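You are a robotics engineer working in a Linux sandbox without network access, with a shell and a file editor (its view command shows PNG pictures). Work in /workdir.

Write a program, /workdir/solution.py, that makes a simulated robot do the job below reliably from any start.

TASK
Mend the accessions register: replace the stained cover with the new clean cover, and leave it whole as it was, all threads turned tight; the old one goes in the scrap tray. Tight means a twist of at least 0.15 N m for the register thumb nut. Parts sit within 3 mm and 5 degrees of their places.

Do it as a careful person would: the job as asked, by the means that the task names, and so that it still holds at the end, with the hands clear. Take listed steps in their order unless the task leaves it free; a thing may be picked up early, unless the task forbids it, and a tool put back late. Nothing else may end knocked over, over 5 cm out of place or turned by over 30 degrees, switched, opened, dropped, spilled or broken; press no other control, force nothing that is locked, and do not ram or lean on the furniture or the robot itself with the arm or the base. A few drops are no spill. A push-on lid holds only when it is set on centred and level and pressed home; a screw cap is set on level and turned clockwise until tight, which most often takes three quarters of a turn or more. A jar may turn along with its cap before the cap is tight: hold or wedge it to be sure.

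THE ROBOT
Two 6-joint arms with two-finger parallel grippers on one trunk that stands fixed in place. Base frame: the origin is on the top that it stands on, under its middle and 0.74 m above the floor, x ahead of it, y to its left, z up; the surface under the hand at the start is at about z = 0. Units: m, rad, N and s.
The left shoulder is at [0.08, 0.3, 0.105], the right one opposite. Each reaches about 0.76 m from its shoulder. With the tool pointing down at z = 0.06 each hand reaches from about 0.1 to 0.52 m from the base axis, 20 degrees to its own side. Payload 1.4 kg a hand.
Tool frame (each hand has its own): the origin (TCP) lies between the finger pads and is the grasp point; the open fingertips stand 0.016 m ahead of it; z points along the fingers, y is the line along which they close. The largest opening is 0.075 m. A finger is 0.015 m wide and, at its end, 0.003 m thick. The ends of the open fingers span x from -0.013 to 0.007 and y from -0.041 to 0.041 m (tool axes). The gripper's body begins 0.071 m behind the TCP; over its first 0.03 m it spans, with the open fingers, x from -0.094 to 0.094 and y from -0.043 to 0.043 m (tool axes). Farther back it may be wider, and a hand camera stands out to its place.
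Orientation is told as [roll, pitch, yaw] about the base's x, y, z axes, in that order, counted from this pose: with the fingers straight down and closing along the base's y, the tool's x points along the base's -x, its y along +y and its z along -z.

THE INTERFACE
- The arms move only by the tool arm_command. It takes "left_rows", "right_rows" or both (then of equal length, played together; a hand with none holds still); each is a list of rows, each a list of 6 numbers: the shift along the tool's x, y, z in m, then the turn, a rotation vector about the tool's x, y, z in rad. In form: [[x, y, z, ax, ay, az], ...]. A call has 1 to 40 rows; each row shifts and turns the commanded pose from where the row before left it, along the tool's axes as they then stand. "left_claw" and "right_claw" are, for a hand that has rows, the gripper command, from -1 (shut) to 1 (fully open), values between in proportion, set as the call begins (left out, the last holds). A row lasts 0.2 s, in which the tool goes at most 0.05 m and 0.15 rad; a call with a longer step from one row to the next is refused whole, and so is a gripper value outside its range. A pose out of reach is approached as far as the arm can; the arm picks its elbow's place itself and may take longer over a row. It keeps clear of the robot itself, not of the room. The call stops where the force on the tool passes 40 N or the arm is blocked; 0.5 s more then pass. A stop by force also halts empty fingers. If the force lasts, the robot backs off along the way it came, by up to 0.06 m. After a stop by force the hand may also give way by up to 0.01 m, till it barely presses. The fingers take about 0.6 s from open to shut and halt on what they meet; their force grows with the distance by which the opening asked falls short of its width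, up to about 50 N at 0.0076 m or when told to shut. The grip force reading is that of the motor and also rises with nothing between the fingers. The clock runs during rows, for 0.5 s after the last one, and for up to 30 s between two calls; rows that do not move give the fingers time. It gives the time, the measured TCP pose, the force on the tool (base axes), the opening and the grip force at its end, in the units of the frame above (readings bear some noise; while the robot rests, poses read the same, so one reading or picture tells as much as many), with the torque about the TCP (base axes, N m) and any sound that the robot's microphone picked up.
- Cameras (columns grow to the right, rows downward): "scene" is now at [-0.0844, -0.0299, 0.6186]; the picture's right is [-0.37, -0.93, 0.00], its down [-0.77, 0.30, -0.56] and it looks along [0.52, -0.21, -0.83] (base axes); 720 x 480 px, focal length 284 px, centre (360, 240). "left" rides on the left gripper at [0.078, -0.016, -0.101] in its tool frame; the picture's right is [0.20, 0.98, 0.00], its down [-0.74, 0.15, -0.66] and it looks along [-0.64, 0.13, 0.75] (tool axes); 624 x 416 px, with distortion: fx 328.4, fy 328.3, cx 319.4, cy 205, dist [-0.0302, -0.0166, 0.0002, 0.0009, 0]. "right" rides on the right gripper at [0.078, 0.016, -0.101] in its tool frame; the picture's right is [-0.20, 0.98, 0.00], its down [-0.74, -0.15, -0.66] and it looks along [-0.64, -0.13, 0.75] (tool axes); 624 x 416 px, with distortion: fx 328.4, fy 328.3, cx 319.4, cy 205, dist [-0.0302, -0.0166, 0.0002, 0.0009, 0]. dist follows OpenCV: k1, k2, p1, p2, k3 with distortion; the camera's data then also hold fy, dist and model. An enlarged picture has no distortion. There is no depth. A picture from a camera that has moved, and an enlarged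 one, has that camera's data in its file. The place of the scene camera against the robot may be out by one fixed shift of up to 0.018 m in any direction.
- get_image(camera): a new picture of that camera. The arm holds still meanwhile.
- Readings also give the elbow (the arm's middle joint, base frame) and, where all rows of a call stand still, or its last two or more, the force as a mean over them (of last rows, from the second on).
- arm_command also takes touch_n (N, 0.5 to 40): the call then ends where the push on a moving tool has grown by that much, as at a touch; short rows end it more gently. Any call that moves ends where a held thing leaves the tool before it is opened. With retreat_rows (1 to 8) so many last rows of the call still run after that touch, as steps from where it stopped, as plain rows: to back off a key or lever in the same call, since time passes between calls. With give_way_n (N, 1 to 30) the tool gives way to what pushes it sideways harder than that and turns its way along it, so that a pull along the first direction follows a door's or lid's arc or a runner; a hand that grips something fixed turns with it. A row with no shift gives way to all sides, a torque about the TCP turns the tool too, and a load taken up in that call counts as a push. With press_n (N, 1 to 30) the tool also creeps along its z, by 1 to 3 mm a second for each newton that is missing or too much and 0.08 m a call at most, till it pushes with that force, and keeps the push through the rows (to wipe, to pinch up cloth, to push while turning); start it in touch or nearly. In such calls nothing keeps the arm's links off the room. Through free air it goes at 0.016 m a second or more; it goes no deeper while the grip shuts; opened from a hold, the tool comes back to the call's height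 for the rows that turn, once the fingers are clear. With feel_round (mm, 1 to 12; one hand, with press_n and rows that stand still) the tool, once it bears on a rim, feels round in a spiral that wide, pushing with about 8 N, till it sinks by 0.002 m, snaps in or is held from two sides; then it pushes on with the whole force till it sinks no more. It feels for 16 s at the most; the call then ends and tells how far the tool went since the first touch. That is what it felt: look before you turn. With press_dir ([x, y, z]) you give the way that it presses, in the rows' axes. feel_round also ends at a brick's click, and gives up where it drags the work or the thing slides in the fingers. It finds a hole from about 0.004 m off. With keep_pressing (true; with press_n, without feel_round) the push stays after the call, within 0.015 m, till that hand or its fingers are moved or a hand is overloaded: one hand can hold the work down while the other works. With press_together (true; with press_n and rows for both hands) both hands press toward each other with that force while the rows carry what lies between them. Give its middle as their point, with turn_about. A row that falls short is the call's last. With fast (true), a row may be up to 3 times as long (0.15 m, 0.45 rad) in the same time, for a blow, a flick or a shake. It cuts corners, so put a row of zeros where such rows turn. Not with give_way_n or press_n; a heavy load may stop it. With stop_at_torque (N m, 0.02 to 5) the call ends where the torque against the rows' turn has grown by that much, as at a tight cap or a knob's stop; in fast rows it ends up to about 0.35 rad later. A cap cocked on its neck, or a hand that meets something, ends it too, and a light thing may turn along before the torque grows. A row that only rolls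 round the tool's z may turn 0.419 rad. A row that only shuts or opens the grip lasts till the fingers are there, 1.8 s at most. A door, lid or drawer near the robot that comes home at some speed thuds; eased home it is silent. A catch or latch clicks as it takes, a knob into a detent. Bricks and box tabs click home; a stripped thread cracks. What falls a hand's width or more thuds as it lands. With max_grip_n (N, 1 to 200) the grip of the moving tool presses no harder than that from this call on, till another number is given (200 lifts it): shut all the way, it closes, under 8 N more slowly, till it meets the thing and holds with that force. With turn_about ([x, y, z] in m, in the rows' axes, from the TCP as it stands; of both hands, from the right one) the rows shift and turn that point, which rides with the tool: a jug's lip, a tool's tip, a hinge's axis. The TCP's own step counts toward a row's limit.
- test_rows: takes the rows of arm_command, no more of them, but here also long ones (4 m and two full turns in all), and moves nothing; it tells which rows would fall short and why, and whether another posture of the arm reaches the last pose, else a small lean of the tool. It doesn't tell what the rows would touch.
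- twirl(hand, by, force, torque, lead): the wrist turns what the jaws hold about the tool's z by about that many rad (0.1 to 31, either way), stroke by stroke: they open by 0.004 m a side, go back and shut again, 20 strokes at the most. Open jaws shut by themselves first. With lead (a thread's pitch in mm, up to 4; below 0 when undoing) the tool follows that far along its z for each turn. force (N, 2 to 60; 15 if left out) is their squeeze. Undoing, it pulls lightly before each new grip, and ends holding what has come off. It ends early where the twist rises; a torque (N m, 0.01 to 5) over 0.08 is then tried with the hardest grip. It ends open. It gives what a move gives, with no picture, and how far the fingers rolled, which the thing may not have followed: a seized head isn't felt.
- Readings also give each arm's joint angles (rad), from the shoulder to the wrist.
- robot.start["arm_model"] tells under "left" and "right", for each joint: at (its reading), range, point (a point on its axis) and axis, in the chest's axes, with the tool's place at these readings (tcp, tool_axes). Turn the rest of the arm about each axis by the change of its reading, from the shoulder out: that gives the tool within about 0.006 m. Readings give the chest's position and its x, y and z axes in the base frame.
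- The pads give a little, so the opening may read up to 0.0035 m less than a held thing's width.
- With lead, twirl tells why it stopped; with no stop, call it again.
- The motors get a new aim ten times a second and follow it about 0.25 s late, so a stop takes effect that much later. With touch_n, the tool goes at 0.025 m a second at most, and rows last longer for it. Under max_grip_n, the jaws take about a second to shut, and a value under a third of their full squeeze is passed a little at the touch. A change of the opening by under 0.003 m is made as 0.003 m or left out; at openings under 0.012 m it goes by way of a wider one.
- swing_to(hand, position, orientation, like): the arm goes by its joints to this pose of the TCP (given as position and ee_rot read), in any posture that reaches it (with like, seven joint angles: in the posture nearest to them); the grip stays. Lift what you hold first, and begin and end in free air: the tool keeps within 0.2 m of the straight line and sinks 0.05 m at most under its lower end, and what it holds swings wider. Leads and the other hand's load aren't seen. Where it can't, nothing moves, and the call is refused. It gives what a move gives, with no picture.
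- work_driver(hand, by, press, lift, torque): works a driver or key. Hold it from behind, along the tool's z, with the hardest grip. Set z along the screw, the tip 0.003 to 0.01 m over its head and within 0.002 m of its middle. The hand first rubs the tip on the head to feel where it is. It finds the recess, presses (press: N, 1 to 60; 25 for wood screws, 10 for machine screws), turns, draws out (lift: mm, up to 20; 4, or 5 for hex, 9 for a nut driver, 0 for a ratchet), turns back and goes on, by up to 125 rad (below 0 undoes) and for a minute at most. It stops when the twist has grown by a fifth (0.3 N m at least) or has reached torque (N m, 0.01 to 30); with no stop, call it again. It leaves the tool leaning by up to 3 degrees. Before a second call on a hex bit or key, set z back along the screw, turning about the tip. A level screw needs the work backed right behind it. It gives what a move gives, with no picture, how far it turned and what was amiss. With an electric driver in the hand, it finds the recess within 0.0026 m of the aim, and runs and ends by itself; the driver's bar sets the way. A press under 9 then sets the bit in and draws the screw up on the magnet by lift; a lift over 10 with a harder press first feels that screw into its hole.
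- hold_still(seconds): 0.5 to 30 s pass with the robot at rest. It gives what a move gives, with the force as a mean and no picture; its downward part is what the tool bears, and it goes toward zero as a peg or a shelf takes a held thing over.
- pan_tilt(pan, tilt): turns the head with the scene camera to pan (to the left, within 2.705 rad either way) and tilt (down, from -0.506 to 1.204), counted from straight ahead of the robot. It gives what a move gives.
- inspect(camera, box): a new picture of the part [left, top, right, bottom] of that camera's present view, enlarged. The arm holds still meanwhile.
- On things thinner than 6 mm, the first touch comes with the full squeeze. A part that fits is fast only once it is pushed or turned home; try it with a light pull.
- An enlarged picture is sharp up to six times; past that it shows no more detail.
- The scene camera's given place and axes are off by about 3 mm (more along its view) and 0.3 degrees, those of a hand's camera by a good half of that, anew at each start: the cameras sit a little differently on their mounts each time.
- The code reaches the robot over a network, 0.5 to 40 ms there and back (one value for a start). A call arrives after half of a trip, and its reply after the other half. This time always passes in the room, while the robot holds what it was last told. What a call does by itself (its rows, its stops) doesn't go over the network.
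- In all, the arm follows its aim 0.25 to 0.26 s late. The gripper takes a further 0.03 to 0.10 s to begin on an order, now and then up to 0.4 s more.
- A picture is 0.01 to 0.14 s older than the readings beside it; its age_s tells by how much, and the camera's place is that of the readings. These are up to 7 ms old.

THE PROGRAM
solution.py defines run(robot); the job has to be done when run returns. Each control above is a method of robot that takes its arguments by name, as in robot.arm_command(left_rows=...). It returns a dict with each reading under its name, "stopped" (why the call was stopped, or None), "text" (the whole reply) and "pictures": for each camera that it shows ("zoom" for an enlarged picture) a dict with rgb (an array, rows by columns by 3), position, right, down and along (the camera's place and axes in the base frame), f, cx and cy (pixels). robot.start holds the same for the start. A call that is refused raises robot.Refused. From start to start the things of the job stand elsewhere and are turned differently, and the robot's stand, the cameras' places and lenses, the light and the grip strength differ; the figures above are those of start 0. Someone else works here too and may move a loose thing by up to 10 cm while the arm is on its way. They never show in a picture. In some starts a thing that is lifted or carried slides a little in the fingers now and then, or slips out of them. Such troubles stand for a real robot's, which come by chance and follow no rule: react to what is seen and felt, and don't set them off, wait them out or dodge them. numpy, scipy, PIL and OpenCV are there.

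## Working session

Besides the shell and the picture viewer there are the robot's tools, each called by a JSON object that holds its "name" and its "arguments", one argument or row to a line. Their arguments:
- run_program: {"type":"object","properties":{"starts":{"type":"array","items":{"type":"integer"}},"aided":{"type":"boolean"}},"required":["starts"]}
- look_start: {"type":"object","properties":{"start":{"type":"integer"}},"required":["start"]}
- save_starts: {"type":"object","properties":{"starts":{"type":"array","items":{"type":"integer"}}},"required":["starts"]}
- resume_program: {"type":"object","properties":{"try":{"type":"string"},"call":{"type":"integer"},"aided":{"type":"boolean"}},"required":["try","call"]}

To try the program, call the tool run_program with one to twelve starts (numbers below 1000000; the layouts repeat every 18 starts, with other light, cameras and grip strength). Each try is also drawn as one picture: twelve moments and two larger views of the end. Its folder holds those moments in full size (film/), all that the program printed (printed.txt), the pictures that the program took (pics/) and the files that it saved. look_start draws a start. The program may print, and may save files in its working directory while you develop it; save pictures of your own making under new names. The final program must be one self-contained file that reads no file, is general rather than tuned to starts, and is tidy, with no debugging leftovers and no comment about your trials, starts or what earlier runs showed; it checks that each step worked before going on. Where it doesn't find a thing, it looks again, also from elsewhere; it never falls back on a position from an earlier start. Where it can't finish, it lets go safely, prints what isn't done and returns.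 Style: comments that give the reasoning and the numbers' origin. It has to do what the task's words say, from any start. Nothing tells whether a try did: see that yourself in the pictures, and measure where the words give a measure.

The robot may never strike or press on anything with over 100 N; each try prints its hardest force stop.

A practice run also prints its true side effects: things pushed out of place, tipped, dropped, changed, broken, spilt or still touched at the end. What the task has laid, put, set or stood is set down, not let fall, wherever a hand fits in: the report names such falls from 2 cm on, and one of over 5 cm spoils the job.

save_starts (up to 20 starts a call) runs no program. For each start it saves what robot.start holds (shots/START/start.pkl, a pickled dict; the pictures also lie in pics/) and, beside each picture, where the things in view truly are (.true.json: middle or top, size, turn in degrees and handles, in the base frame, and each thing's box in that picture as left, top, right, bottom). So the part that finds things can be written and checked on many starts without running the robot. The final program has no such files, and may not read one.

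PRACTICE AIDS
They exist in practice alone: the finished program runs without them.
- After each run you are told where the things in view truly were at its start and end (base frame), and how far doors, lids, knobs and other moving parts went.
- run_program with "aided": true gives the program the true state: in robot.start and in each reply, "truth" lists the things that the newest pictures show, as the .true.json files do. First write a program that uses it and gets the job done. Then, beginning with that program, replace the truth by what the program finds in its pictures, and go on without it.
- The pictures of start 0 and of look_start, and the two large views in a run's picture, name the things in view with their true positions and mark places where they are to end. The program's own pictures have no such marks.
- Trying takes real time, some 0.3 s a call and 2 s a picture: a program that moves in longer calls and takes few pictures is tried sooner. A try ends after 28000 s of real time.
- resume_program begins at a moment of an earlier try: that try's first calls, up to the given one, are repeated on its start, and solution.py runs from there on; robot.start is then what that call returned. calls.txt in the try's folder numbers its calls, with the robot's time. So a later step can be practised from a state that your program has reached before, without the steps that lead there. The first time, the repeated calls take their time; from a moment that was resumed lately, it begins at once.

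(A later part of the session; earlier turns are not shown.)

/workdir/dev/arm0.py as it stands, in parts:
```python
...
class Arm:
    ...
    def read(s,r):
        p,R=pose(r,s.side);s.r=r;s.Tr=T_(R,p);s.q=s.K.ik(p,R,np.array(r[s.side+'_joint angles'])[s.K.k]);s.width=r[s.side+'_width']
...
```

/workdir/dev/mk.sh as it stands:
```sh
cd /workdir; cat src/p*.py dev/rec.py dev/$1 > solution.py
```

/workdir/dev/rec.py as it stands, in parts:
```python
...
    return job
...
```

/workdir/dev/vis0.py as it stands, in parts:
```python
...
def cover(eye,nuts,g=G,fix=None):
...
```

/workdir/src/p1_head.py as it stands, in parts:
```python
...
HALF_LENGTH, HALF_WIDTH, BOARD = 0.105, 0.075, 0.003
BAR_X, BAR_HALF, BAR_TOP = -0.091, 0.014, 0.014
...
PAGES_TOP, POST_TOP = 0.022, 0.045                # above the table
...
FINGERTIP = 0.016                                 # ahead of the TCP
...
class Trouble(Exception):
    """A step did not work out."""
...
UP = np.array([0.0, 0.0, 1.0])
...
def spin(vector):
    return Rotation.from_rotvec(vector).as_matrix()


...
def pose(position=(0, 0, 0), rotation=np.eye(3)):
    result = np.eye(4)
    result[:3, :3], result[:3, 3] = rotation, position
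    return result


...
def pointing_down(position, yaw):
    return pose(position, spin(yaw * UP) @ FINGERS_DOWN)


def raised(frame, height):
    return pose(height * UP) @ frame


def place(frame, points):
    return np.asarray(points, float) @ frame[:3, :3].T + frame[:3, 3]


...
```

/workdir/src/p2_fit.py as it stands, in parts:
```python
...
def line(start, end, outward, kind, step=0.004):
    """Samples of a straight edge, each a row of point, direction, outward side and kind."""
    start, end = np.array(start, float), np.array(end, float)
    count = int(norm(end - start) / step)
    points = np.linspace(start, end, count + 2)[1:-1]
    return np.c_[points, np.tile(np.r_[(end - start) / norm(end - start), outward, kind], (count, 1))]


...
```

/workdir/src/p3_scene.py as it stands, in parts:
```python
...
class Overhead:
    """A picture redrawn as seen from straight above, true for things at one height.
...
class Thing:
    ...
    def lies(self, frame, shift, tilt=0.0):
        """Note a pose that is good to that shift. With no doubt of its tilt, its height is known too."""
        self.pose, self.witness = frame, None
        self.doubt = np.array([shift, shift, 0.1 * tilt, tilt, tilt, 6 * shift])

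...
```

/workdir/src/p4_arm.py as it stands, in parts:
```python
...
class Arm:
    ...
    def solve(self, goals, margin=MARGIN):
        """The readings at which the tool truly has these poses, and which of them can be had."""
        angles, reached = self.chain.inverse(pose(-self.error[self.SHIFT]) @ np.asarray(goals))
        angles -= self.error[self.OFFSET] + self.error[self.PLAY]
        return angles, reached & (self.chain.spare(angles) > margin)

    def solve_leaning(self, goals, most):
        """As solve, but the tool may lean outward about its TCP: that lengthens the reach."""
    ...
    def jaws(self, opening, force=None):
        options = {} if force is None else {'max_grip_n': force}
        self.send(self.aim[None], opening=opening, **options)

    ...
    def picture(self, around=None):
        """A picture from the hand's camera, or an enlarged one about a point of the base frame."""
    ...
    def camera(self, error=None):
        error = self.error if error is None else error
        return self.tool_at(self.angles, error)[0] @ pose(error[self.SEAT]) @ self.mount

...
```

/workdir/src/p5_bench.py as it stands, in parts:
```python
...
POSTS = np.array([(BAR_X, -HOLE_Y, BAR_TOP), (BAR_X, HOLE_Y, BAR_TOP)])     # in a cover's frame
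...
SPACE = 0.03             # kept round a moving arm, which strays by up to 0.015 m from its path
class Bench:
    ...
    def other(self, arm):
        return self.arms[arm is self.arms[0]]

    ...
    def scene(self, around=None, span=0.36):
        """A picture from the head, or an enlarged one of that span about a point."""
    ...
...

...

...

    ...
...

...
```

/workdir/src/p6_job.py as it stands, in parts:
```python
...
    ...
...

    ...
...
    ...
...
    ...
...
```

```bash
        guess, score = Overhead(self.head, height + 0.005).find_cover(stained=cover is self.old)
        # Half a cover scores 0.5; nothing else in view scores over 0.42.
        if score < 0.44:
            return False
        found = self.fit_in_scene(register_edges if bound else cover_edges, raised(guess, height), 0.012,
                                  0.005 if bound else 0.03)
        if found is None:
            return False
        if self.eye_error is None:
            # The cover's size in the picture tells its distance, and so the camera's true height.
            self.eye_error = height - found[2, 3]
            self.head.pose[2, 3] += self.eye_error
        elif not bound and (found[2, 3] > 0.005 or tilt_of(found) > 0.04):
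            cover.lies(found, 0.006, tilt=0.04)
            return True
        (self.register if bound else cover).lies(level((*found[:2, 3], height), heading(found)), 0.005)
        return True

    def spot_tray(self):
        found, score = Overhead(self.head, TRAY_RIM * 0.6).find_tray()
        if score > 0.6:
            self.tray.lies(found, 0.004)
        return score > 0.6

    def spot(self, thing):
        if thing is self.tray:
            return self.spot_tray()
        return self.spot_cover(self.top if thing is self.register else thing)

    def survey(self, things):
        """Find these things; for what is hidden, turn the head and the folded arms to either side."""
        pan, tilt = self.robot.start['head pan, tilt']
        for side in (0, 1, -1):
            for arm in self.arms:
                self.rest(arm, 0.6 * side)
            self.robot.pan_tilt(pan=pan + 0.3 * side, tilt=tilt)
            self.scene()
            things = [thing for thing in things if not self.spot(thing)]
            if not things:
                return
        raise Trouble(f'the {things[0].name} cannot be found')

    # ---- routes

    def clearance(self, arm, angles, cover=None):
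        """For each posture, how much room the arm has, and a cover at those poses."""
        centres, radii = arm.body(angles)
        others, other_radii = self.other(arm).body()
        fixed, fixed_radii = np.vstack([others[0], POLE]), np.r_[other_radii, [0.05] * len(POLE)]

        def between(points, balls, ball_radii):
            distances = cdist(points.reshape(-1, 3), balls) - ball_radii
            return distances.min(1).reshape(points.shape[:2])

        room = (np.minimum(self.room.clearance(centres), between(centres, fixed, fixed_radii)) - radii).min(1)
        own_base = np.array([arm.base + 0.03 * UP, arm.base + 0.09 * UP])
        hand = slice(-len(HAND_BALLS), None)
        room = np.minimum(room, (between(centres[:, hand], own_base, 0.055) - radii[hand]).min(1))
        if cover is not None:
            rim = COVER_RIM @ cover[:, :3, :3].swapaxes(1, 2) + cover[:, None, :3, 3]
            free = np.minimum(between(rim, fixed, fixed_radii), between(rim, own_base, 0.055))
            room = np.minimum(room, np.minimum(free, self.room.clearance(rim)).min(1))
        return room

    @staticmethod
    def routes(arm, start, end):
        """Ways between two postures: the plain one first, then bent ones, or with the roll early or late."""
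        travel = abs(end - start) / [0.09, 0.08, 0.09, 0.12, 0.12, 0.14]      # rad in a row
        share = eased(int(1.5 * travel.max()) + 4)[:, None]
        bump = np.sin(np.pi * share) ** 0.6
        middle = (start + end) / 2
        tool = arm.tool_at(middle)[0]
        outward = spin(bearing(tool[:3, 3] - arm.base) * UP)[0:3, 0]
        for out, up in ((0, 0), (0, 0.04), (-0.06, 0.02), (0.05, 0), (-0.12, 0.04)):
            via, reached = arm.solve_leaning([pose(out * outward + up * UP) @ tool], 0.6)
            if out == up == 0:
                via, reached = middle, True
            for timing in (share, 1 - (1 - share) ** 2, share ** 2) if reached else ():
                path = start + share * (end - start) + bump * (via - middle)
                path[:, WRIST_ROLL] = (start + timing * (end - start))[:, WRIST_ROLL]
                yield path

    @staticmethod
    def roomiest(options):
        """Of pairs of a path and the room along it, the first that is nowhere tighter than it must be."""
        best, most = None, -np.inf
        for path, room in options:
            if room.min() > min(SPACE, room[0] - 0.004, room[-1] - 0.004):
                return path
            if room.min() > most:
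                best, most = path, room.min()
        if most < -0.015:
            raise Trouble('the way is blocked')
        return best

    def swing(self, arm, end):
        """Take an empty hand to a posture, above the low things and clear of the tall ones."""
        def options():
            for path in self.routes(arm, arm.angles, end):
                above = arm.tool_at(path)[:, 2, 3] - FINGERTIP - POST_TOP
                yield path, np.minimum(self.clearance(arm, path), above)

        if not arm.follow(self.roomiest(options())):
            raise Trouble(f'the {arm.side} arm was stopped on its way')

    def travel(self, arm, goal):
        angles, reached = arm.solve_leaning([goal], 0.7)
        if not reached[0]:
            raise Trouble(f'the {arm.side} hand cannot reach')
        self.swing(arm, angles[0])

    def rise(self, arm):
        """Straight up, till the fingertips are well over the nuts."""
        missing = POST_TOP + FINGERTIP + 0.025 - arm.tool[2, 3]
        if missing > 0.005:
            arm.line(raised(arm.tool, missing), step=0.015, lean=0.5)

    def rest(self, arm, turn=0.0):
        goal = REST + [turn * np.sign(arm.chain.axes[0, 2]), 0, 0, 0, 0, 0]
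        if abs(arm.angles - goal).max() > 0.1:
            self.rise(arm)
            self.swing(arm, goal)

    # ---- taking hold

    def look(self, arm, thing, tries=1):
        """Measure a thing with a hand's camera. A nut is small, so it takes an enlarged picture."""
        view = arm.picture(thing.pose[:3, 3] + NUT_HEIGHT * UP if thing in self.nuts else None)
        if not arm.measure(thing, view, tries):
            raise Trouble(f'the {thing.name} is not where it was')

    def approach(self, arm, thing, grip, opening):
        """Bring the open hand to a grip that is given in the thing's frame, measuring on the way."""
        self.rise(arm)
        arm.jaws(opening)
        self.travel(arm, raised(thing.pose @ grip, max(0.05, 0.085 - (thing.pose @ grip)[2, 3])))
        self.look(arm, thing, tries=20)
        arm.line(raised(thing.pose @ grip, 0.018), lean=0.4)
        self.look(arm, thing, tries=3)
        arm.settle(thing.pose @ grip)

    def take(self, arm, thing, width, force):
        """Shut the jaws on a thing, and note how it sits in them while its height is still known."""
        arm.jaws(0, force)
        # The pads give by up to 0.0035 m.
        if not width - 0.0045 < arm.width < width + 0.003:
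            raise Trouble(f'the jaws missed the {thing.name}')
        thing.lies(thing.pose, 0.002, tilt=0.01)
        self.look(arm, thing, tries=8)
        arm.load, arm.held = thing, inv(arm.camera()) @ thing.pose

    def check_load(self, arm, view=None):
        """Make sure that the load is still there, and measure it anew: it may have slid."""
        thing = arm.load
        if arm.width > 0.018:
            small = thing in self.nuts
            view = view or arm.picture((arm.camera() @ arm.held)[:3, 3] + NUT_HEIGHT * UP if small else None)
            doubt = np.diag(np.repeat([0.002, 0.05] if small else [0.006, 0.05], 3) ** 2)
            fit = Fit(view, thing.edges, arm.held, doubt, tries=10)
            if fit.convincing:
                arm.held = fit.pose
                return
        raise Trouble(f'the {thing.name} has slipped')

    def put_down(self, arm, goal, opening):
        """Lower the load to a pose, and 3 mm on so that it surely rests; then let go and rise."""
        arm.line(raised(goal, 0.004) @ arm.grip, step=0.012)
        arm.line(raised(goal, -0.003) @ arm.grip, step=0.004, touching=True)
        if arm.width < 0.018:
            raise Trouble(f'the {arm.load.name} has slipped')
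        self.let_go(arm, opening)

    def let_go(self, arm, opening):
        thing, arm.load = arm.load, None
        thing.lies(arm.camera() @ arm.held, 0.002, tilt=0.02)
        arm.jaws(opening)
        self.rise(arm)


E
cat > src/p6_job.py <<'E'
# ------------------------------------------------------------------------------------- the job

NUT_OPENING, BAR_OPENING = 0.052, 0.052       # 12 mm of play to either side
TIGHT = 0.36             # N m as read: up to 0.12 of it is the wrist's friction; the pads slip near 0.55


def nut_grip(foot, yaw):
    """The tool about a nut whose underside is there: tips at the knurl's foot, nut in the pads' middle."""
    return pointing_down(foot + (NUT_HUB + FINGERTIP) * UP, yaw) @ pose((0.002, 0, 0))


def bar_grips():
    """Ways to take a cover across its bar, tips 2 mm over the board, each with a cost.

    Tilting the hand along the bar, or taking it off its middle, lengthens the reach.
    """
    for yaw, tilt, along in itertools.product((np.pi / 2, -np.pi / 2), (0, 0.15, -0.15, 0.3, -0.3, 0.45, -0.45),
                                              (0, 0.018, -0.018)):
        if tilt * along * yaw >= 0:
            tips = pointing_down((BAR_X, along, BOARD + 0.002), yaw) @ pose(rotation=spin((0, tilt, 0)))
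            yield tips @ pose((0.002, 0, -FINGERTIP)), abs(tilt) + 15 * abs(along)


class Job(Bench):

    def __init__(self, robot):
        super().__init__(robot)
        self.worker = self.holder = None      # the arm that turns the nuts, and the other one
        self.holding = False
        self.turns_out = [0.0, 0.0]           # how far each nut is from its seat; None when it is off

    def find_things(self):
        self.survey([self.register, self.new, self.tray])
        self.room.add(Overhead(self.head, 0), [self.register, self.new, self.tray])
        bar = place(self.register.pose, POSTS.mean(0))
        self.worker = min(self.arms, key=lambda arm: norm(bar - arm.base) + (self.register.pose[1, 0] * arm.base[1]))
        self.holder = self.other(self.worker)

    def posts_near_first(self):
        return np.argsort(norm(place(self.register.pose, POSTS) - self.worker.base, axis=1))

    # ---- holding the register

    def hold_pose(self):
        """Shut fingertips on the cover's free end, leaning just enough to leave the other hand its room."""
        arm, register = self.holder, self.register.pose
        sweep, radii = self.worker.body(np.vstack([self.arc(post, np.linspace(0, 1, 9)) for post in (0, 1)]))
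        sweep, radii = sweep[:, -14:].reshape(-1, 3), np.tile(radii[-14:], len(sweep))
        turns = np.arange(12) * np.pi / 6
        goals, costs = [], []
        for y, lean, toward, yaw in itertools.product((0, 0.04, -0.04), (0.2, 0.4, 0.6, 0.8), turns, turns):
            axes = spin(lean * spin(toward * UP)[0]) @ spin(yaw * UP) @ FINGERS_DOWN
            goals.append(pose((0.085, y, BOARD), axes) @ pose((0.002, 0, -FINGERTIP)))
            costs.append(0.03 * lean + 0.1 * abs(y))
        goals, costs = np.array(goals), np.array(costs)
        angles, reached = arm.solve(register @ goals, margin=0.2)
        reached &= arm.solve(raised(register, 0.03) @ goals)[1]
        if not reached.any():
            raise Trouble('the register is out of the second hand\'s reach')
        goals, costs, angles = goals[reached], costs[reached], angles[reached]
        centres, own = arm.body(angles)
        centres, own = centres[:, -14:], own[-14:]
        apart = (cdist(centres.reshape(-1, 3), sweep) - radii).min(1).reshape(len(goals), -1) - own
        above = centres[:, :-4, 2] - own[:-4] - POST_TOP + SPACE
        room = np.min([apart.min(1), above.min(1), self.clearance(arm, angles)], axis=0)
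        return goals[np.argmax(np.minimum(room, SPACE) - costs - 0.002 * abs(angles[:, WRIST_ROLL]))]

    def hold(self):
        """Press the register down with 12 N. It is so light that the turning hand would drag it."""
        if self.holding:
            return
        arm, register = self.holder, self.register
        self.rest(self.worker)
        grip = self.hold_pose()
        arm.jaws(FULL_OPENING)
        spot = place(register.pose, (0.06, 0, 0.09))
        self.travel(arm, pointing_down(spot, bearing(spot - arm.base)))
        self.look(arm, register, tries=20)
        arm.jaws(0, 20)
        self.travel(arm, raised(register.pose @ grip, 0.04))
        arm.settle(raised(register.pose @ grip, 0.012), within=0.003)
        self.holding = True
        arm.line(raised(register.pose @ grip, -0.005), step=0.005, touching=True)
        self.press()

    def press(self):
        """Wind each joint's spring by the torque that the push needs."""
        arm = self.holder
        wind = arm.chain.jacobian(arm.angles, place(arm.read_pose, FINGERTIP * UP)).T @ (-12 * UP) / STIFFNESS
        goal = arm.angles + wind + np.clip(wind, -FRICTION, FRICTION)
        arm.send(arm.aim + eased(4)[:, None] * (goal - arm.aim))

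    def release(self):
        if self.holding:
            arm, self.holding = self.holder, False
            arm.send(arm.aim + eased(4)[:, None] * (arm.angles - arm.aim))
            self.rest(arm)

    # ---- turning nuts

    def nut_foot(self, post):
        """The middle of a nut's underside on its post, in the register's frame."""
        turns = THREAD_TURNS if self.turns_out[post] is None else self.turns_out[post]
        return POSTS[post] + PITCH * np.clip(turns, 0, THREAD_TURNS) * UP

    def arc_poses(self, post, shares):
        """Grips about a nut, from the wrist's clockwise end (share 0) to its other end (share 1)."""
        arm, foot = self.worker, place(self.register.pose, self.nut_foot(post))
        yaws = bearing(foot - arm.base) + np.linspace(-2.2, 2.2, 111)
        yaws = yaws[arm.solve_leaning([nut_grip(foot, yaw) for yaw in yaws], 0.16)[1]]
        if len(yaws) < 60 or np.diff(yaws).max() > 0.05:
            raise Trouble('a nut is out of reach')
        return np.array([nut_grip(foot, yaw) for yaw in yaws[0] + np.asarray(shares) * np.ptp(yaws)])

    def arc(self, post, shares, lift=0.0):
        poses = self.arc_poses(post, shares)
        poses[:, 2, 3] += lift
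        return self.worker.solve_leaning(poses, 0.3)[0]

    def share_now(self, post):
        ends = tool_yaw(self.arc_poses(post, (0, 0.5, 1)))
        return 0.5 + wrap(tool_yaw(self.worker.tool) - ends[1]) / ((ends[2] - ends[0]) % (2 * np.pi))

    def reach_nut(self, post, share):
        """Open jaws about a nut, coming down at mid-arc, from where the camera sees the most."""
        self.hold()
        self.register.lies(self.register.pose, 0.003)
        self.approach(self.worker, self.register, inv(self.register.pose) @ self.arc_poses(post, [0.5])[0],
                      NUT_OPENING)
        self.wind_back(post, share)

    def wind_back(self, post, share):
        """Open the jaws and swing them round the nut, 4 mm higher on the way so as not to scrape the bar."""
        arm, start = self.worker, self.share_now(post)
        steps = eased(int(12 * abs(share - start)) + 3)
        arm.follow(self.arc(post, start + steps * (share - start), 0.004 * np.sin(np.pi * steps)),
                   opening=NUT_OPENING, wait=1, fast=True)
        # The register creeps a little with each stroke. Not every view shows enough of it.
        arm.measure(self.register, arm.picture())
        arm.settle(self.arc_poses(post, [share])[0], within=0.002)

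    def grip_nut(self, force):
        self.worker.jaws(0, force)
        if not 2 * NUT_RADIUS - 0.004 < self.worker.width < 2 * NUT_RADIUS + 0.003:
            raise Trouble('the jaws missed a thumb nut')

    def stroke(self, post, share, rows=15, **options):
        """Turn the gripped nut till the wrist is at that share of its arc. False if that was stopped."""
        arm, start, roll = self.worker, self.share_now(post), self.worker.angles[WRIST_ROLL]
        steps = eased(int(rows * abs(share - start)) + 2)
        through = arm.follow(self.arc(post, start + steps * (share - start)), touching=True, **options)
        self.turns_out[post] += (arm.angles[WRIST_ROLL] - roll) / (2 * np.pi)
        return through

    def comes_off(self):
        """Pull the gripped nut up. A free one follows; one on its thread yields 3 mm at most."""
        arm = self.worker
        start = arm.tool
        arm.line(raised(start, 0.009), step=0.004, lean=0.3, touching=True)
        if arm.tool[2, 3] - start[2, 3] > 0.0055:
            return True
        arm.line(start, step=0.004, touching=True)
        return False

    def unscrew(self, post):
        arm, nut = self.worker, self.nuts[post]
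        self.reach_nut(post, 0)
        while self.turns_out[post] < 3 * THREAD_TURNS:
            self.grip_nut(30)
            self.stroke(post, 1, fast=True)
            if self.turns_out[post] > THREAD_TURNS and arm.width > 0.018 and self.comes_off():
                self.turns_out[post] = None
                arm.load, arm.held = nut, inv(nut_grip(0 * UP, 0) @ pose(arm.error[arm.SEAT]) @ arm.mount)
                return
            self.wind_back(post, 0)
        raise Trouble('a thumb nut does not come off')

    # ---- parking nuts

    def parking_place(self, start):
        """The nearest bit of bare table with room for the hand."""
        arm = self.worker
        spots = np.dstack([GRID, np.zeros(GRID.shape[:2])])[self.room.table][::7]
        parked = [nut for nut, turns in zip(self.nuts, self.turns_out) if turns is None and nut is not arm.load]
        free = np.min([thing.distance(spots) for thing in [self.register, self.new, self.tray] + parked], axis=0)
        radius = norm(spots - arm.base, axis=1)
        spots = spots[(free > 0.045) & (radius > 0.19) & (radius < 0.4)]
        grips = np.array([nut_grip(spot, bearing(spot - arm.base)) for spot in spots]).reshape(-1, 4, 4)
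        angles, reached = arm.solve(grips)
        if not reached.any():
            raise Trouble('there is no room to put a nut down')
        room = np.minimum(self.clearance(arm, angles), SPACE)
        return spots[np.argmin(norm(spots - start, axis=1) - 10 * room + ~reached)]

    def carry_nut(self, foot, yaw):
        """Carry the nut low, so that a slip does no harm: it is high only over the register."""
        arm = self.worker
        start = arm.tool @ inv(arm.grip)
        rolls = arm.angles[WRIST_ROLL], wrap(yaw - bearing(foot - arm.base))
        yaw_now = tool_yaw(arm.tool)
        turn = wrap(yaw - yaw_now - (rolls[1] - rolls[0])) + rolls[1] - rolls[0]
        steps = eased(int(max(norm(foot - start[:3, 3]) / 0.015, abs(turn) / 0.09)) + 4)
        feet = start[:3, 3] + steps[:, None] * (foot - start[:3, 3])
        feet[:, 2] = np.interp(self.register.distance(feet), (0.03, 0.07), (POST_TOP + 0.013, 0.03))
        path, reached = arm.solve_leaning([nut_grip(*row) for row in zip(feet, yaw_now + steps * turn)], 0.4)
        arm.line(nut_grip(np.r_[start[:2, 3], feet[0, 2]], yaw_now), step=0.008, lean=0.4)
        if not arm.follow(path[reached]) or arm.width < 0.018:
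            raise Trouble('a thumb nut has slipped')

    def take_nut_off(self, post):
        arm, nut = self.worker, self.nuts[post]
        if self.turns_out[post] is not None:
            self.unscrew(post)
            spot = self.parking_place(arm.tool[:3, 3] * [1, 1, 0])
            yaw = bearing(spot - arm.base)
            self.carry_nut(spot, yaw)
            self.put_down(arm, nut_grip(spot, yaw) @ inv(arm.grip), NUT_OPENING)
            nut.lies(level(nut.pose[:3, 3] * [1, 1, 0], 0), 0.003)
        self.look(arm, nut, tries=20)

    # ---- moving covers

    def carrying_height(self, covers):
        """Just over the pages and the tray's rim, but over the posts when near them."""
        posts = place(self.register.pose, POSTS)
        local = (posts[None, :, :2] - covers[:, None, :2, 3]) @ covers[:, :2, :2]
        return np.interp(outside(local, *COVER_SIZE).min(1), (0.03, 0.07), (POST_TOP + 0.012, 0.04))

    def grip_costs(self, arm, covers):
        """For each cover pose and each grip, the cost of working there; infinite if out of reach."""
        grips, costs = map(np.array, zip(*bar_grips()))
        lifted = covers.copy()
        lifted[:, 2, 3] = self.carrying_height(covers)
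        angles, reached = arm.solve((lifted[:, None] @ grips).reshape(-1, 4, 4), margin=0.07)
        result = np.full(len(reached), np.inf)
        which = np.flatnonzero(reached)
        which = which[arm.solve(covers[which // len(grips)] @ grips[which % len(grips)], margin=0.07)[1]] \
            if len(which) else which
        if len(which):
            cramped = np.maximum(SPACE - self.clearance(arm, angles[which]), 0)
            result[which] = costs[which % len(grips)] + 20 * cramped
        return result.reshape(len(covers), -1)

    def stopovers(self, cover):
        """Poses at which a cover can be laid down for a new grip: on bare table, or on the bare pages."""
        steps = np.arange(-0.16, 0.161, 0.04)
        poses = np.array([level((*(cover.pose[:2, 3] + (x, y)), 0), yaw)
                          for x in steps for y in steps for yaw in np.arange(16) * np.pi / 8])
        rims = COVER_RIM @ poses[:, :3, :3].swapaxes(1, 2) + poses[:, None, :3, 3]
        fits = self.room.table[cells(rims)].all(1) & (self.room.clearance(rims).min(1) > 0.02)
        for thing in (self.register, self.tray, self.old, self.new):
            if thing is not cover and thing.pose is not None:
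                fits &= thing.distance(rims).min(1) > 0.025
        for point, space in [(nut.pose[:3, 3], 0.04) for nut in self.nuts] + [(POLE[0], 0.07)] \
                + [(arm.base, 0.11) for arm in self.arms]:
            local = ((point - poses[:, :3, 3])[:, None] @ poses[:, :3, :3])[:, 0]
            fits &= outside(local, *COVER_SIZE) > space
        # Shifted by 0.08 m along the pages, the cover's middle is still 0.02 m within their end.
        return np.array([*poses[fits], *(self.register.pose @ pose((x, 0, 0)) for x in (0.06, 0.08))])

    def plan(self, cover, goals, arms):
        """The arm, grip and pose for a cover's next move to one of the goals, and whether it is the last."""
        grips = [grip for grip, _ in bar_grips()]
        here = {arm: self.grip_costs(arm, cover.pose[None])[0] for arm in self.arms}
        there = {arm: self.grip_costs(arm, goals) for arm in arms}
        arm = min(arms, key=lambda arm: (here[arm] + there[arm]).min())
        costs = here[arm] + there[arm]
        goal, grip = np.unravel_index(costs.argmin(), costs.shape)
        best, least = (arm, grips[grip], goals[goal], True), costs.min()
        # Laying the cover down on the way is worth it only to avoid a very awkward grip.
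        if least > 1.5:
            stops = self.stopovers(cover)
            at_stop = {arm: self.grip_costs(arm, stops) for arm in self.arms}
            onward = np.min([(at_stop[arm] + there[arm].min(0)).min(1) for arm in arms], axis=0)
            onward += 1 + np.array([norm(gap(cover.pose, stop) * [2, 2, 0, 0, 0, 0.2]) for stop in stops])
            for arm in self.arms:
                costs = here[arm] + at_stop[arm] + onward[:, None]
                stop, grip = np.unravel_index(costs.argmin(), costs.shape)
                if costs.min() < least:
                    best, least = (arm, grips[grip], stops[stop], False), costs.min()
        return best if least < np.inf else None

    def carry_cover(self, arm, goal):
        """Carry the cover, level and low, to above a pose."""
        def above(covers):
            heights = self.carrying_height(covers)
            return np.array([level((*cover[:2, 3], z), heading(cover)) for cover, z in zip(covers, heights)])

        def options():
            for path in self.routes(arm, arm.angles, end[0]):
                covers = above(arm.tool_at(path) @ inv(arm.grip))
                path, reached = arm.solve_leaning(covers @ arm.grip, 0.06)
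                if reached.all():
                    yield path, self.clearance(arm, path, covers)

        end, reached = arm.solve_leaning(above(goal[None]) @ arm.grip, 0.06)
        if not reached[0]:
            raise Trouble(f'the {arm.side} hand cannot reach')
        if not arm.follow(self.roomiest(options())):
            raise Trouble(f'the {arm.load.name} was stopped on its way')
        self.check_load(arm)

    def pick_cover(self, arm, cover, grip):
        self.rest(self.other(arm))
        # On the register, the pages hide the edges of the board.
        cover.edges = register_edges if cover.pose[2, 3] > 0.015 else cover_edges
        self.approach(arm, cover, grip, BAR_OPENING)
        self.take(arm, cover, 2 * BAR_HALF, 50)
        if cover is self.top:
            self.register.lies(level((*cover.pose[:2, 3], PAGES_TOP), heading(cover.pose)), 0.003)
            self.top = None
        arm.line(raised(arm.tool, self.carrying_height(cover.pose[None])[0] - cover.pose[2, 3]), step=0.005)
        cover.edges = cover_edges
        self.check_load(arm)

    def bring(self, cover, goals, arms):
        """Get a cover into a hand that can take it to one of the goals. Returns that arm and goal."""
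        for _ in range(4):
            move = self.plan(cover, goals(), arms)
            if move is None:
                self.pull_nearer(cover)
                continue
            arm, grip, goal, last = move
            self.pick_cover(arm, cover, grip)
            if last:
                return arm, goal
            self.carry_cover(arm, goal)
            self.put_down(arm, goal, BAR_OPENING)
            cover.lies(level((*cover.pose[:2, 3], goal[2, 3]), heading(cover.pose)), 0.003)
        raise Trouble(f'the {cover.name} cannot be brought to its place')

    def in_tray(self):
        """Cover poses in the tray, shifted toward the free end to leave the outer finger room."""
        return np.array([self.tray.pose @ level(TRAY_FLOOR * UP, yaw) @ pose((0.006, 0, 0)) for yaw in (0, np.pi)])

    def scrap_old_cover(self):
        self.release()
        if self.top is self.old:
            self.old.lies(self.register.pose, 0.002)
        arm, goal = self.bring(self.old, self.in_tray, self.arms)
        self.carry_cover(arm, goal)
        self.put_down(arm, goal, 0.04)


E
cat > dev/rec.py <<'E'

# ======== development only
import pickle, os, time, traceback, sys
np.set_printoptions(precision=3,suppress=True,linewidth=200)
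class Rec:
    def __init__(s,robot): s.robot=robot; s.log=[]; s.start=robot.start; s.note={}; s.Refused=robot.Refused; s.last=robot.start; s.n=0; s.t=robot.start['time']
    def __getattr__(s,name):
        def f(**kw):
            r=getattr(s.robot,name)(**kw);s.n+=1
            s.log.append(dict(name=name,kw=kw,r=r,note=dict(s.note),n=s.n))
            if 'time' in r: s.last=r;s.t=r['time']
            if r.get('stopped'): say('STOP',r['stopped'][:110])
            return r
        return f
    def save(s): pickle.dump(dict(start=s.start,log=s.log),open('log.pkl','wb'))
RB=None;OUT=None
def say(*a):
    OUT.write(f'[{RB.n} {RB.t:.0f}] '+' '.join(f'{x:.3f}' if isinstance(x,float) else str(x) for x in a)+'\n');OUT.flush()
def truth(name,r=None): return [level([*t['centre'][:2],t['foot_top_z'][0]],np.radians(t['yaw'])) for t in (r or RB.last).get('truth',[]) if t['name']==name and 'centre' in t]
def draw(view,frame,model,name=None):
    im=view.image.astype('u1');E=model(inv(frame)[:3,3]);found,across,seen,sharp=find_edges(view,frame,E,3);u=view.pixels(place(frame,E[:,:3]))
    good=sharp&(abs(((u-found)*across).sum(1))<1.5)
    for p,s,g in zip(u,seen,good):
        if s: cv2.circle(im,(int(round(p[0])),int(round(p[1]))),1,(0,255,0) if g else (0,128,255),-1)
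    if name: cv2.imwrite(name,im[...,::-1])
    return im
_fit=Fit.__init__
def _fit2(s,view,model,guess,doubt,tries=1):
    _fit(s,view,model,guess,doubt,tries)
    say('fit',model.__name__,'OK' if s.convincing else 'FAIL',s.matched,round(s.share,2),(s.twist[:3]*1e3).round(1),np.degrees(s.twist[3:]).round(1))
    draw(view,s.pose,model,f'f{RB.n:03d}.jpg')
Fit.__init__=_fit2
def _trace(cls,names):
    for name in names:
        if not hasattr(cls,name): continue
        def mk(name,f):
            def g(s,*a,**k):
                say('>',name,*[getattr(x,'side',None) or getattr(x,'name',None) or (x if np.isscalar(x) else '') for x in a]);return f(s,*a,**k)
            return g
        setattr(cls,name,mk(name,getattr(cls,name)))
_trace(Job,'survey hold release reach_nut unscrew carry_nut take put_down pick_cover carry_cover pull_nearer approach recover lower_onto tighten screw_down put_nut_on'.split())
_follow=Arm.follow
def _follow2(s,path,touching=False,**o):
    r=_follow(s,path,touching,**o);d=gap(s.tool_at(path[-1])[0],s.tool)
    say('  mv',s.side[0],len(path),'F' if o.get('fast') else '','T' if touching else '','tcp',(s.tool[:3,3]*1e3).round(1),'miss',(d[:3]*1e3).round(1),((s.angles-path[-1])*1e3).round(0).astype(int),'w',round(s.width*1e3,1),'F',s.reading('wrist_force'),'Mz',s.reading('moment')[2]);return r
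Arm.follow=_follow2
CK='/workdir/tmp/ck';os.makedirs(CK,exist_ok=True)
def _key(r): return '%.1f_%.4f_%.4f_%.4f'%(r['time'],r['left_position'][0],r['left_position'][1],r['right_position'][1])
class _P(pickle.Pickler):
    def persistent_id(s,o):
        if o is RB: return ('rb',)
        if isinstance(o,type(say)) and o.__name__.endswith('_edges'): return ('g',o.__name__)
        if isinstance(o,type) and globals().get(o.__name__) is o and o.__name__ in ('Job','Arm','Chain','Room','Thing','View','Nut'): return ('g',o.__name__)
class _U(pickle.Unpickler):
    def persistent_load(s,p): return RB if p[0]=='rb' else globals()[p[1]]
def checkpoint(job,label):
    r=RB.hold_still(seconds=.5);say('CHECKPOINT',label,'call',RB.n)
    _P(open(f'{CK}/{_key(r)}.pkl','wb')).dump((job,label,RB.n,{k:v for k,v in RB.start.items() if k!='pictures'}))
def restore():
    if RB.start['time']==0: return Job(RB),None
    job,label,RB.n,RB.start=_U(open(f'{CK}/{_key(RB.start)}.pkl','rb')).load();return job,label
def stages(steps):
    job,label=restore();names=[n for n,_ in steps]
    for n,f in steps[0 if label is None else names.index(label)+1:]:
        say('=====',n);f(job);checkpoint(job,n)
    return job
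def run(robot):
    global RB,OUT
    RB=Rec(robot);OUT=open('trace.txt','w')
    try: go()
    except Exception: say(traceback.format_exc());print(traceback.format_exc()[-600:])
    finally: RB.save()
E
cat > dev/t7.py <<'E'
exec(open('/workdir/dev/lib.py').read())
# offline planning on all layouts with true poses
for s in range(18):
    rb=R();rb.start=shot(s);j=Job(rb);tr=shot_truth(s)
    j.register.lies(tpose(tr,'stained cover')[0],.001);j.old.lies(j.register.pose,.001);j.new.lies(tpose(tr,'clean cover')[0],.001);j.tray.lies(tpose(tr,'scrap tray')[0],.001)
    lf=[t for t in tr if t['name']=='register leaflet'][0];L=level(lf['centre'],np.radians(lf['yaw']))
    ov=R();ov.seen=np.ones(GRID.shape[:2],bool);ov.wood=ov.seen;loc=(GRID-L[:2,3])@L[:2,:2];ov.white=(loc[...,1]>-.096)&(abs(loc[...,0])<.21+.3*(loc[...,1]+.096))
    j.room.add(ov,[j.register,j.new,j.tray])
    for a in j.arms: a.angles=REST.copy()
    j.survey=lambda t:None;_O=Overhead;Overhead=lambda *a:ov;j.find_things();Overhead=_O
    t0=time.time();g=j.hold_pose();H=j.register.pose@g;q=j.holder.solve([H])[0];j.holder.angles=q[0]
    cl=[j.clearance(j.worker,j.arc(p,np.linspace(0,1,15))).min() for p in (0,1)]
    out=f'{s} {j.worker.side} hold y{g[1,3]:.2f} lean {tilt_of(H):.1f} q{q[0,3:].round(1)} clear {np.array(cl)} {time.time()-t0:.1f}s park'
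    for p in j.posts_near_first():
        j.worker.load=j.nuts[p];j.turns_out[p]=None;st=place(j.register.pose,POSTS[p])*[1,1,0];sp=j.parking_place(st);j.nuts[p].lies(pose(sp),.001);out+=f' {sp[:2].round(2)} {norm(sp-st):.2f}'
    print(out);j.holder.angles=REST.copy();out='     '
    for cover,goals,arms in ((j.old,j.in_tray(),j.arms),(j.new,j.register.pose[None],[j.worker])):
        for k in range(3):
            t0=time.time();m=j.plan(cover,goals,arms)
            if m is None: out+=' NONE';break
            arm,grip,goal,last=m;arm.angles=arm.solve([level((*cover.pose[:2,3],j.carrying_height(cover.pose[None])[0]),heading(cover.pose))@grip])[0][0]
            arm.mount=np.eye(4);arm.held=inv(grip);arm.load=cover;arm.follow=lambda p:setattr(arm,'p',p) or True;j.check_load=lambda a:None
            try: j.carry_cover(arm,goal);c=j.clearance(arm,arm.p,arm.tool_at(arm.p)@inv(grip));c=f'{c.min():.3f} n{len(c)}'
            except Trouble as e: c=str(e)
            out+=f' [{arm.side[0]} t{tilt_of(grip):.2f} y{grip[1,3]:.3f} c{c}'+('' if last else f' via {goal[:3,3].round(2)} {np.degrees(heading(goal)):.0f}')+f' {time.time()-t0:.1f}s]';cover.pose=goal;arm.angles=REST.copy()
            if last: break
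        out+=' |'
    print(out)
E
python3 dev/t7.py
```

```text
0 left hold y-0.00 lean 0.2 q[1.  1.4 0.1] clear [0.045 0.041] 0.2s park [0.19 0.02] 0.06 [0.37 0.06] 0.12
      [r t0.00 y-0.002 c0.089 n18 0.0s] | [l t0.00 y-0.002 c0.043 n25 0.0s] |
1 left hold y-0.00 lean 0.2 q[1.1 1.4 0.6] clear [0.043 0.011] 0.2s park [0.35 0.17] 0.06 [0.4  0.24] 0.14
      [r t0.30 y-0.003 c0.044 n24 0.1s] | [l t0.00 y-0.002 c0.013 n27 0.0s] |
2 left hold y-0.00 lean 0.2 q[1.1 1.4 0.4] clear [0.042 0.037] 0.2s park [0.22 0.1 ] 0.08 [0.4  0.17] 0.07
      [r t0.30 y-0.007 c0.065 n24 0.0s] | [l t0.00 y0.002 c0.053 n14 via [0.3  0.33 0.  ] 22 0.6s] [l t0.00 y-0.002 c0.043 n21 0.0s] |
3 left hold y-0.00 lean 0.2 q[1.3 1.4 0.2] clear [0.044 0.04 ] 0.2s park [0.26 0.14] 0.06 [0.2 0.1] 0.17
      [r t0.15 y-0.004 c0.049 n25 0.0s] | [l t0.00 y-0.002 c0.027 n21 0.0s] |
4 left hold y-0.00 lean 0.2 q[0.9 1.4 0.6] clear [0.05  0.029] 0.2s park [0.1 0.1] 0.11 [0.37 0.17] 0.08
      [r t0.15 y-0.000 c0.050 n28 0.0s] | [l t0.00 y-0.002 c0.065 n20 0.0s] |
5 left hold y-0.00 lean 0.2 q[1.  1.4 0.3] clear [0.045 0.036] 0.2s park [0.12 0.02] 0.08 [0.39 0.26] 0.25
      [r t0.00 y-0.002 c0.053 n19 0.0s] | [l t0.00 y0.002 c0.037 n19 0.0s] |
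6 left hold y0.00 lean 0.2 q[ 0.8  1.6 -1.4] clear [0.029 0.012] 0.2s park [0.42 0.24] 0.06 [0.33 0.23] 0.17
      [l t0.45 y-0.009 c0.031 n23 0.0s] | [l t0.00 y-0.002 c0.036 n24 0.0s] |
7 left hold y-0.00 lean 0.2 q[1.1 1.4 0.5] clear [0.043 0.035] 0.2s park [0.22 0.1 ] 0.08 [0.43 0.16] 0.08
      [r t0.30 y-0.007 c0.070 n24 0.0s] | [l t0.00 y-0.002 c0.073 n23 0.0s] |
8 left hold y-0.00 lean 0.2 q[0.9 1.4 0.8] clear [0.035 0.027] 0.2s park [0.32 0.25] 0.15 [0.35 0.17] 0.08
      [l t0.30 y-0.007 c0.046 n31 0.0s] | [l t0.00 y-0.002 c0.048 n20 0.0s] |
9 left hold y-0.00 lean 0.2 q[1.2 1.4 0.8] clear [0.042 0.035] 0.2s park [0.34 0.26] 0.07 [0.4  0.28] 0.08
      [l t0.45 y-0.009 c0.054 n29 0.1s] | [l t0.00 y0.002 c0.030 n11 via [0.29 0.42 0.  ] 45 0.7s] [l t0.00 y-0.002 c0.040 n20 0.0s] |
10 left hold y-0.00 lean 0.2 q[1.3 1.4 0.2] clear [0.045 0.041] 0.2s park [0.22 0.15] 0.07 [0.28 0.18] 0.07
      [r t0.15 y-0.004 c0.038 n23 0.1s] | [l t0.00 y-0.002 c0.011 n20 0.0s] |
11 left hold y-0.00 lean 0.2 q[1.1 1.4 0.7] clear [0.042 0.032] 0.2s park [0.25 0.23] 0.06 [0.36 0.24] 0.07
      [l t0.15 y-0.004 c0.066 n26 0.0s] | [l t0.00 y-0.002 c0.056 n20 0.0s] |
12 left hold y-0.00 lean 0.2 q[1.1 1.4 0. ] clear [0.051 0.043] 0.2s park [0.18 0.11] 0.06 [0.27 0.17] 0.07
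      [r t0.00 y-0.002 c0.104 n17 0.0s] | [l t0.00 y0.002 c0.015 n16 0.0s] |
13 left hold y0.00 lean 0.2 q[ 1.   1.7 -1.1] clear [0.032 0.005] 0.2s park [0.39 0.29] 0.08 [0.33 0.24] 0.17
      [l t0.00 y-0.002 c0.067 n15 0.0s] | NONE |
14 left hold y-0.00 lean 0.2 q[1.1 1.4 0.6] clear [0.043 0.031] 0.2s park [0.13 0.12] 0.12 [0.12 0.06] 0.23
      [l t0.30 y-0.007 c0.067 n28 0.0s] | [l t0.00 y0.002 c0.047 n15 via [0.27 0.43 0.  ] 45 0.5s] [l t0.00 y-0.002 c0.031 n22 0.0s] |
15 left hold y-0.00 lean 0.2 q[1.1 1.4 0.6] clear [0.042 0.033] 0.2s park [0.27 0.2 ] 0.06 [0.37 0.21] 0.06
      [r t0.45 y-0.009 c0.046 n28 0.0s] | [l t0.00 y-0.002 c0.020 n18 0.1s] |
16 left hold y-0.00 lean 0.2 q[0.9 1.5 1.1] clear [0.047 0.016] 0.2s park [0.41 0.2 ] 0.07 [0.28 0.16] 0.17
      [l t0.00 y-0.002 c0.052 n7 via [ 0.34 -0.02  0.02] -113 0.1s] [r t0.00 y0.002 c0.059 n23 0.0s] | [l t0.00 y-0.002 c0.052 n20 0.0s] |
17 left hold y0.01 lean 0.4 q[ 1.   1.7 -0.7] clear [-0.024 -0.047] 0.2s park [0.39 0.32] 0.12 [0.33 0.36] 0.25
      [l t0.00 y-0.002 c0.050 n20 0.0s] | NONE |
```

```bash
cd /workdir && python3 - <<'E'
s=open('/workdir/src/p6_job.py').read()
s=s.replace('''        sweep, radii = sweep[:, -14:].reshape(-1, 3), np.tile(radii[-14:], len(sweep))
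''','''        sweep, radii = sweep.reshape(-1, 3), np.tile(radii, len(sweep))
''').replace('''        centres, own = centres[:, -14:], own[-14:]
''','').replace("above = centres[:, :-4, 2] - own[:-4] - POST_TOP + SPACE","above = centres[:, -10:-4, 2] - own[-10:-4] - POST_TOP + SPACE")
s=s.replace("itertools.product((0, 0.04, -0.04), (0.2, 0.4, 0.6, 0.8), turns, turns)","itertools.product((0, 0.055, -0.055), (0.2, 0.4, 0.6, 0.8), turns, turns)")
s=s.replace('''    def in_tray(self):''','''    def pull_nearer(self, cover):
        """Hook the fingers behind the bar of a cover that is too far to grip, and slide it toward its free end."""
        arm = min(self.arms, key=lambda arm: norm(cover.pose[:3, 3] - arm.base))
        pulls = np.arange(0.04, 0.161, 0.02)
        costs = self.grip_costs(arm, np.array([cover.pose @ pose((pull, 0, 0)) for pull in pulls])).min(1)
        hooks = np.array([pointing_down((-HALF_LENGTH - 0.018, 0, 0.004), np.pi)
                          @ pose(rotation=spin((0, -tilt, 0))) @ pose(-FINGERTIP * UP) for tilt in np.arange(0, 0.61, 0.1)])
        hooks = hooks[arm.solve_leaning(raised(cover.pose, 0.02) @ hooks, 0.06)[1]]
        if not len(hooks) or costs.min() == np.inf:
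            raise Trouble(f'the {cover.name} is out of reach')
        pull = pulls[np.argmin(costs + 5 * pulls)]
        self.rest(self.other(arm))
        self.approach(arm, cover, hooks[0], 0.04)
        # The leaning fingers meet the bar's top edge some 0.01 m before their tips would.
        arm.line(cover.pose @ pose((pull + 0.015, 0, 0)) @ hooks[0], step=0.008, lean=0.2, touching=True)
        cover.lies(cover.pose @ pose((pull + 0.005, 0, 0)), 0.008)
        arm.line(pose(-0.008 * cover.pose[:3, 0] + 0.008 * UP) @ arm.tool, step=0.008, lean=0.2)
        self.rise(arm)
        self.look(arm, cover, tries=20)

    def draw_near_new_cover(self):
        """Done first, while no nuts lie in its way."""
        for _ in range(3):
            if self.plan(self.new, self.register.pose[None], [self.worker]):
                return
            self.pull_nearer(self.new)
        raise Trouble('the clean cover is out of reach')

    def in_tray(self):''')
s=s.replace('''        self.room.add(Overhead(self.head, 0), [self.register, self.new, self.tray])
''','''        self.room.add(Overhead(self.head, 0), [self.register, self.new, self.tray])
        self.old.lies(self.register.pose, 0.005)
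''').replace("[(nut.pose[:3, 3], 0.04) for nut in self.nuts]","[(nut.pose[:3, 3], 0.04) for nut in self.nuts if nut.pose is not None]").replace("if thing is not cover and thing.pose is not None:","if thing is not cover:")
open('/workdir/src/p6_job.py','w').write(s)
s=open('/workdir/src/p5_bench.py').read()
s=s.replace("        arm.line(raised(thing.pose @ grip, 0.018), lean=0.4)\n","        arm.line(raised(thing.pose @ grip, 0.018), lean=0.4)\n")
open('/workdir/src/p5_bench.py','w').write(s)
E
sed -i 's/if m is None: out+=. NONE.;break/if m is None:\n                j.approach=lambda a,c,g,o:print("hook tilt",tilt_of(g));j.rest=j.rise=lambda *a:None;j.look=lambda *a,**k:None;j.worker.line=lambda *a,**k:None;p0=cover.pose;j.pull_nearer(cover);out+=f" pull {norm(gap(p0,cover.pose)):.2f}";continue/' dev/t7.py && sed -i 's/for s in range(18):/for s in (6,13,16,17):/' dev/t7.py && python3 dev/t7.py
cat > dev/e10.py <<'E'
def bare(j):
    a=j.worker;j.rest(j.holder);j.rest(a);j.scene();j.scene(j.register.pose[:3,3]);a.jaws(.028)
    for yaw in (np.pi/2,-np.pi/2):
        for dx,h in ((.035,.035),(.035,.06)):
            T=raised(j.register.pose@pointing_down((BAR_X+dx,0,.021),yaw),h)
            if a.solve([T])[1][0]: j.travel(a,T);RB.note=dict(reg=j.register.pose,cam=a.camera());a.picture();a.picture(place(j.register.pose,POSTS[int(yaw<0)]));RB.note={}
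def go():
    stages([('find',Job.find_things),('pull',Job.draw_near_new_cover),('nut0',lambda j:j.take_nut_off(j.posts_near_first()[0])),('nut1',lambda j:j.take_nut_off(j.posts_near_first()[1])),('scrap',Job.scrap_old_cover),('bare',bare)])
E
bash dev/mk.sh e10.py
```

```text
6 left hold y0.00 lean 0.2 q[ 0.8  1.6 -1.4] clear [0.029 0.012] 0.3s park [0.42 0.24] 0.06 [0.33 0.23] 0.17
      [l t0.45 y-0.009 c0.031 n23 0.0s] | [l t0.00 y-0.002 c0.036 n24 0.0s] |
13 left hold y0.00 lean 0.2 q[ 0.9  1.6 -1.6] clear [0.047 0.03 ] 0.2s park [0.39 0.29] 0.08 [0.33 0.24] 0.17
hook tilt 0.5000000000000001
      [l t0.00 y-0.002 c0.067 n15 0.0s] | pull 0.10 [l t0.00 y-0.002 c0.125 n13 0.0s] |
16 left hold y-0.00 lean 0.2 q[0.9 1.5 1.1] clear [0.047 0.016] 0.3s park [0.41 0.2 ] 0.07 [0.28 0.16] 0.17
      [l t0.00 y-0.002 c0.052 n7 via [ 0.34 -0.02  0.02] -113 0.1s] [r t0.00 y0.002 c0.059 n23 0.0s] | [l t0.00 y-0.002 c0.052 n20 0.0s] |
17 left hold y0.07 lean 0.6 q[ 0.4  1.4 -0.8] clear [0.071 0.029] 0.2s park [0.44 0.3 ] 0.08 [0.38 0.31] 0.19
hook tilt 0.5000000000000001
      [l t0.00 y-0.002 c0.050 n20 0.0s] | pull 0.06 [l t0.30 y-0.007 c0.121 n15 0.0s] |
```

{"name": "run_program", "arguments": {
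  "starts": [20,31],
  "aided": true
}}

```text
start 20: the program ran to its end; ended at 245 s after 108 calls; force stops 0; side effects: register old is still touched; picture: runs/013_start20/film.png
truly, at the start (base frame, m): accessions register middle [0.347, 0.01, 0.023], turned -85.0 degrees; clean cover middle [0.299, 0.289, 0.007], turned 69.0 degrees; register thumb nut middle [0.297, 0.097, 0.042], turned -85.0 degrees; register thumb nut middle [0.38, 0.105, 0.042], turned -85.0 degrees; stained cover middle [0.347, 0.01, 0.029], turned -85.0 degrees; scrap tray top [0.34, -0.28, 0.004], turned -90.0 degrees; scrap tray middle [0.34, -0.28, 0.012], turned -90.0 degrees; register leaflet middle [0.604, 0.128, 0.133], turned -91.0 degrees
truly, at the end (base frame, m): accessions register middle [0.347, 0.011, 0.023], turned -85.0 degrees; clean cover middle [0.299, 0.289, 0.007], turned 69.0 degrees; register thumb nut middle [0.221, 0.085, 0.007], turned 24.0 degrees; register thumb nut middle [0.381, 0.105, 0.044], turned 42.0 degrees; stained cover middle [0.347, 0.011, 0.029], turned -85.0 degrees; scrap tray top [0.34, -0.28, 0.004], turned -90.0 degrees; scrap tray middle [0.34, -0.28, 0.012], turned -90.0 degrees; register leaflet middle [0.604, 0.128, 0.133], turned -91.0 degrees
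                                                                   ~^^^^^^^^^^
  File "solution.py", line 1170, in unscrew
    self.wind_back(post, 0)
    ~~~~~~~~~~~~~~^^^^^^^^^
  File "solution.py", line 1135, in wind_back
    arm.settle(self.arc_poses(post, [share])[0], within=0.002)
    ~~~~~~~~~~^^^^^^^^^^^^^^^^^^^^^^^^^^^^^^^^^^^^^^^^^^^^^^^^
  File "solution.py", line 695, in settle
    self.line(goal, step=0.015)
    ~~~~~~~~~^^^^^^^^^^^^^^^^^^
  File "solution.py", line 687, in line
    raise Trouble(f'the {self.side} hand cannot reach')
<run_path>.Trouble: the left hand cannot reach

start 31: the program ran to its end; ended at 277 s after 124 calls; force stops 0; side effects: register old is still touched; picture: runs/013_start31/film.png
truly, at the start (base frame, m): accessions register middle [0.374, 0.127, 0.023], turned -144.0 degrees; clean cover middle [0.52, 0.396, 0.007], turned -168.0 degrees; register thumb nut middle [0.423, 0.215, 0.042], turned -144.0 degrees; register thumb nut middle [0.472, 0.147, 0.042], turned -144.0 degrees; stained cover middle [0.374, 0.127, 0.029], turned -144.0 degrees; scrap tray top [0.184, -0.085, 0.004], turned -135.0 degrees; scrap tray middle [0.184, -0.085, 0.012], turned -135.0 degrees; register leaflet middle [0.632, -0.024, 0.133], turned -135.0 degrees
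truly, at the end (base frame, m): accessions register middle [0.374, 0.127, 0.023], turned -144.0 degrees; clean cover middle [0.418, 0.376, 0.007], turned -168.0 degrees; register thumb nut middle [0.296, 0.224, 0.007], turned -23.0 degrees; register thumb nut middle [0.473, 0.147, 0.042], turned -141.0 degrees; stained cover middle [0.374, 0.127, 0.029], turned -144.0 degrees; scrap tray top [0.184, -0.085, 0.004], turned -135.0 degrees; scrap tray middle [0.184, -0.085, 0.012], turned -135.0 degrees; register leaflet middle [0.632, -0.024, 0.133], turned -135.0 degrees
08, in take_nut_off
    self.unscrew(post)
    ~~~~~~~~~~~~^^^^^^
  File "solution.py", line 1405, in g
    say('>',name,*[getattr(x,'side',None) or getattr(x,'name',None) or (x if np.isscalar(x) else '') for x in a]);return f(s,*a,**k)
                                                                                                                         ~^^^^^^^^^^
  File "solution.py", line 1164, in unscrew
    self.grip_nut(30)
    ~~~~~~~~~~~~~^^^^
  File "solution.py", line 1140, in grip_nut
    raise Trouble('the jaws missed a thumb nut')
<run_path>.Trouble: the jaws missed a thumb nut
```

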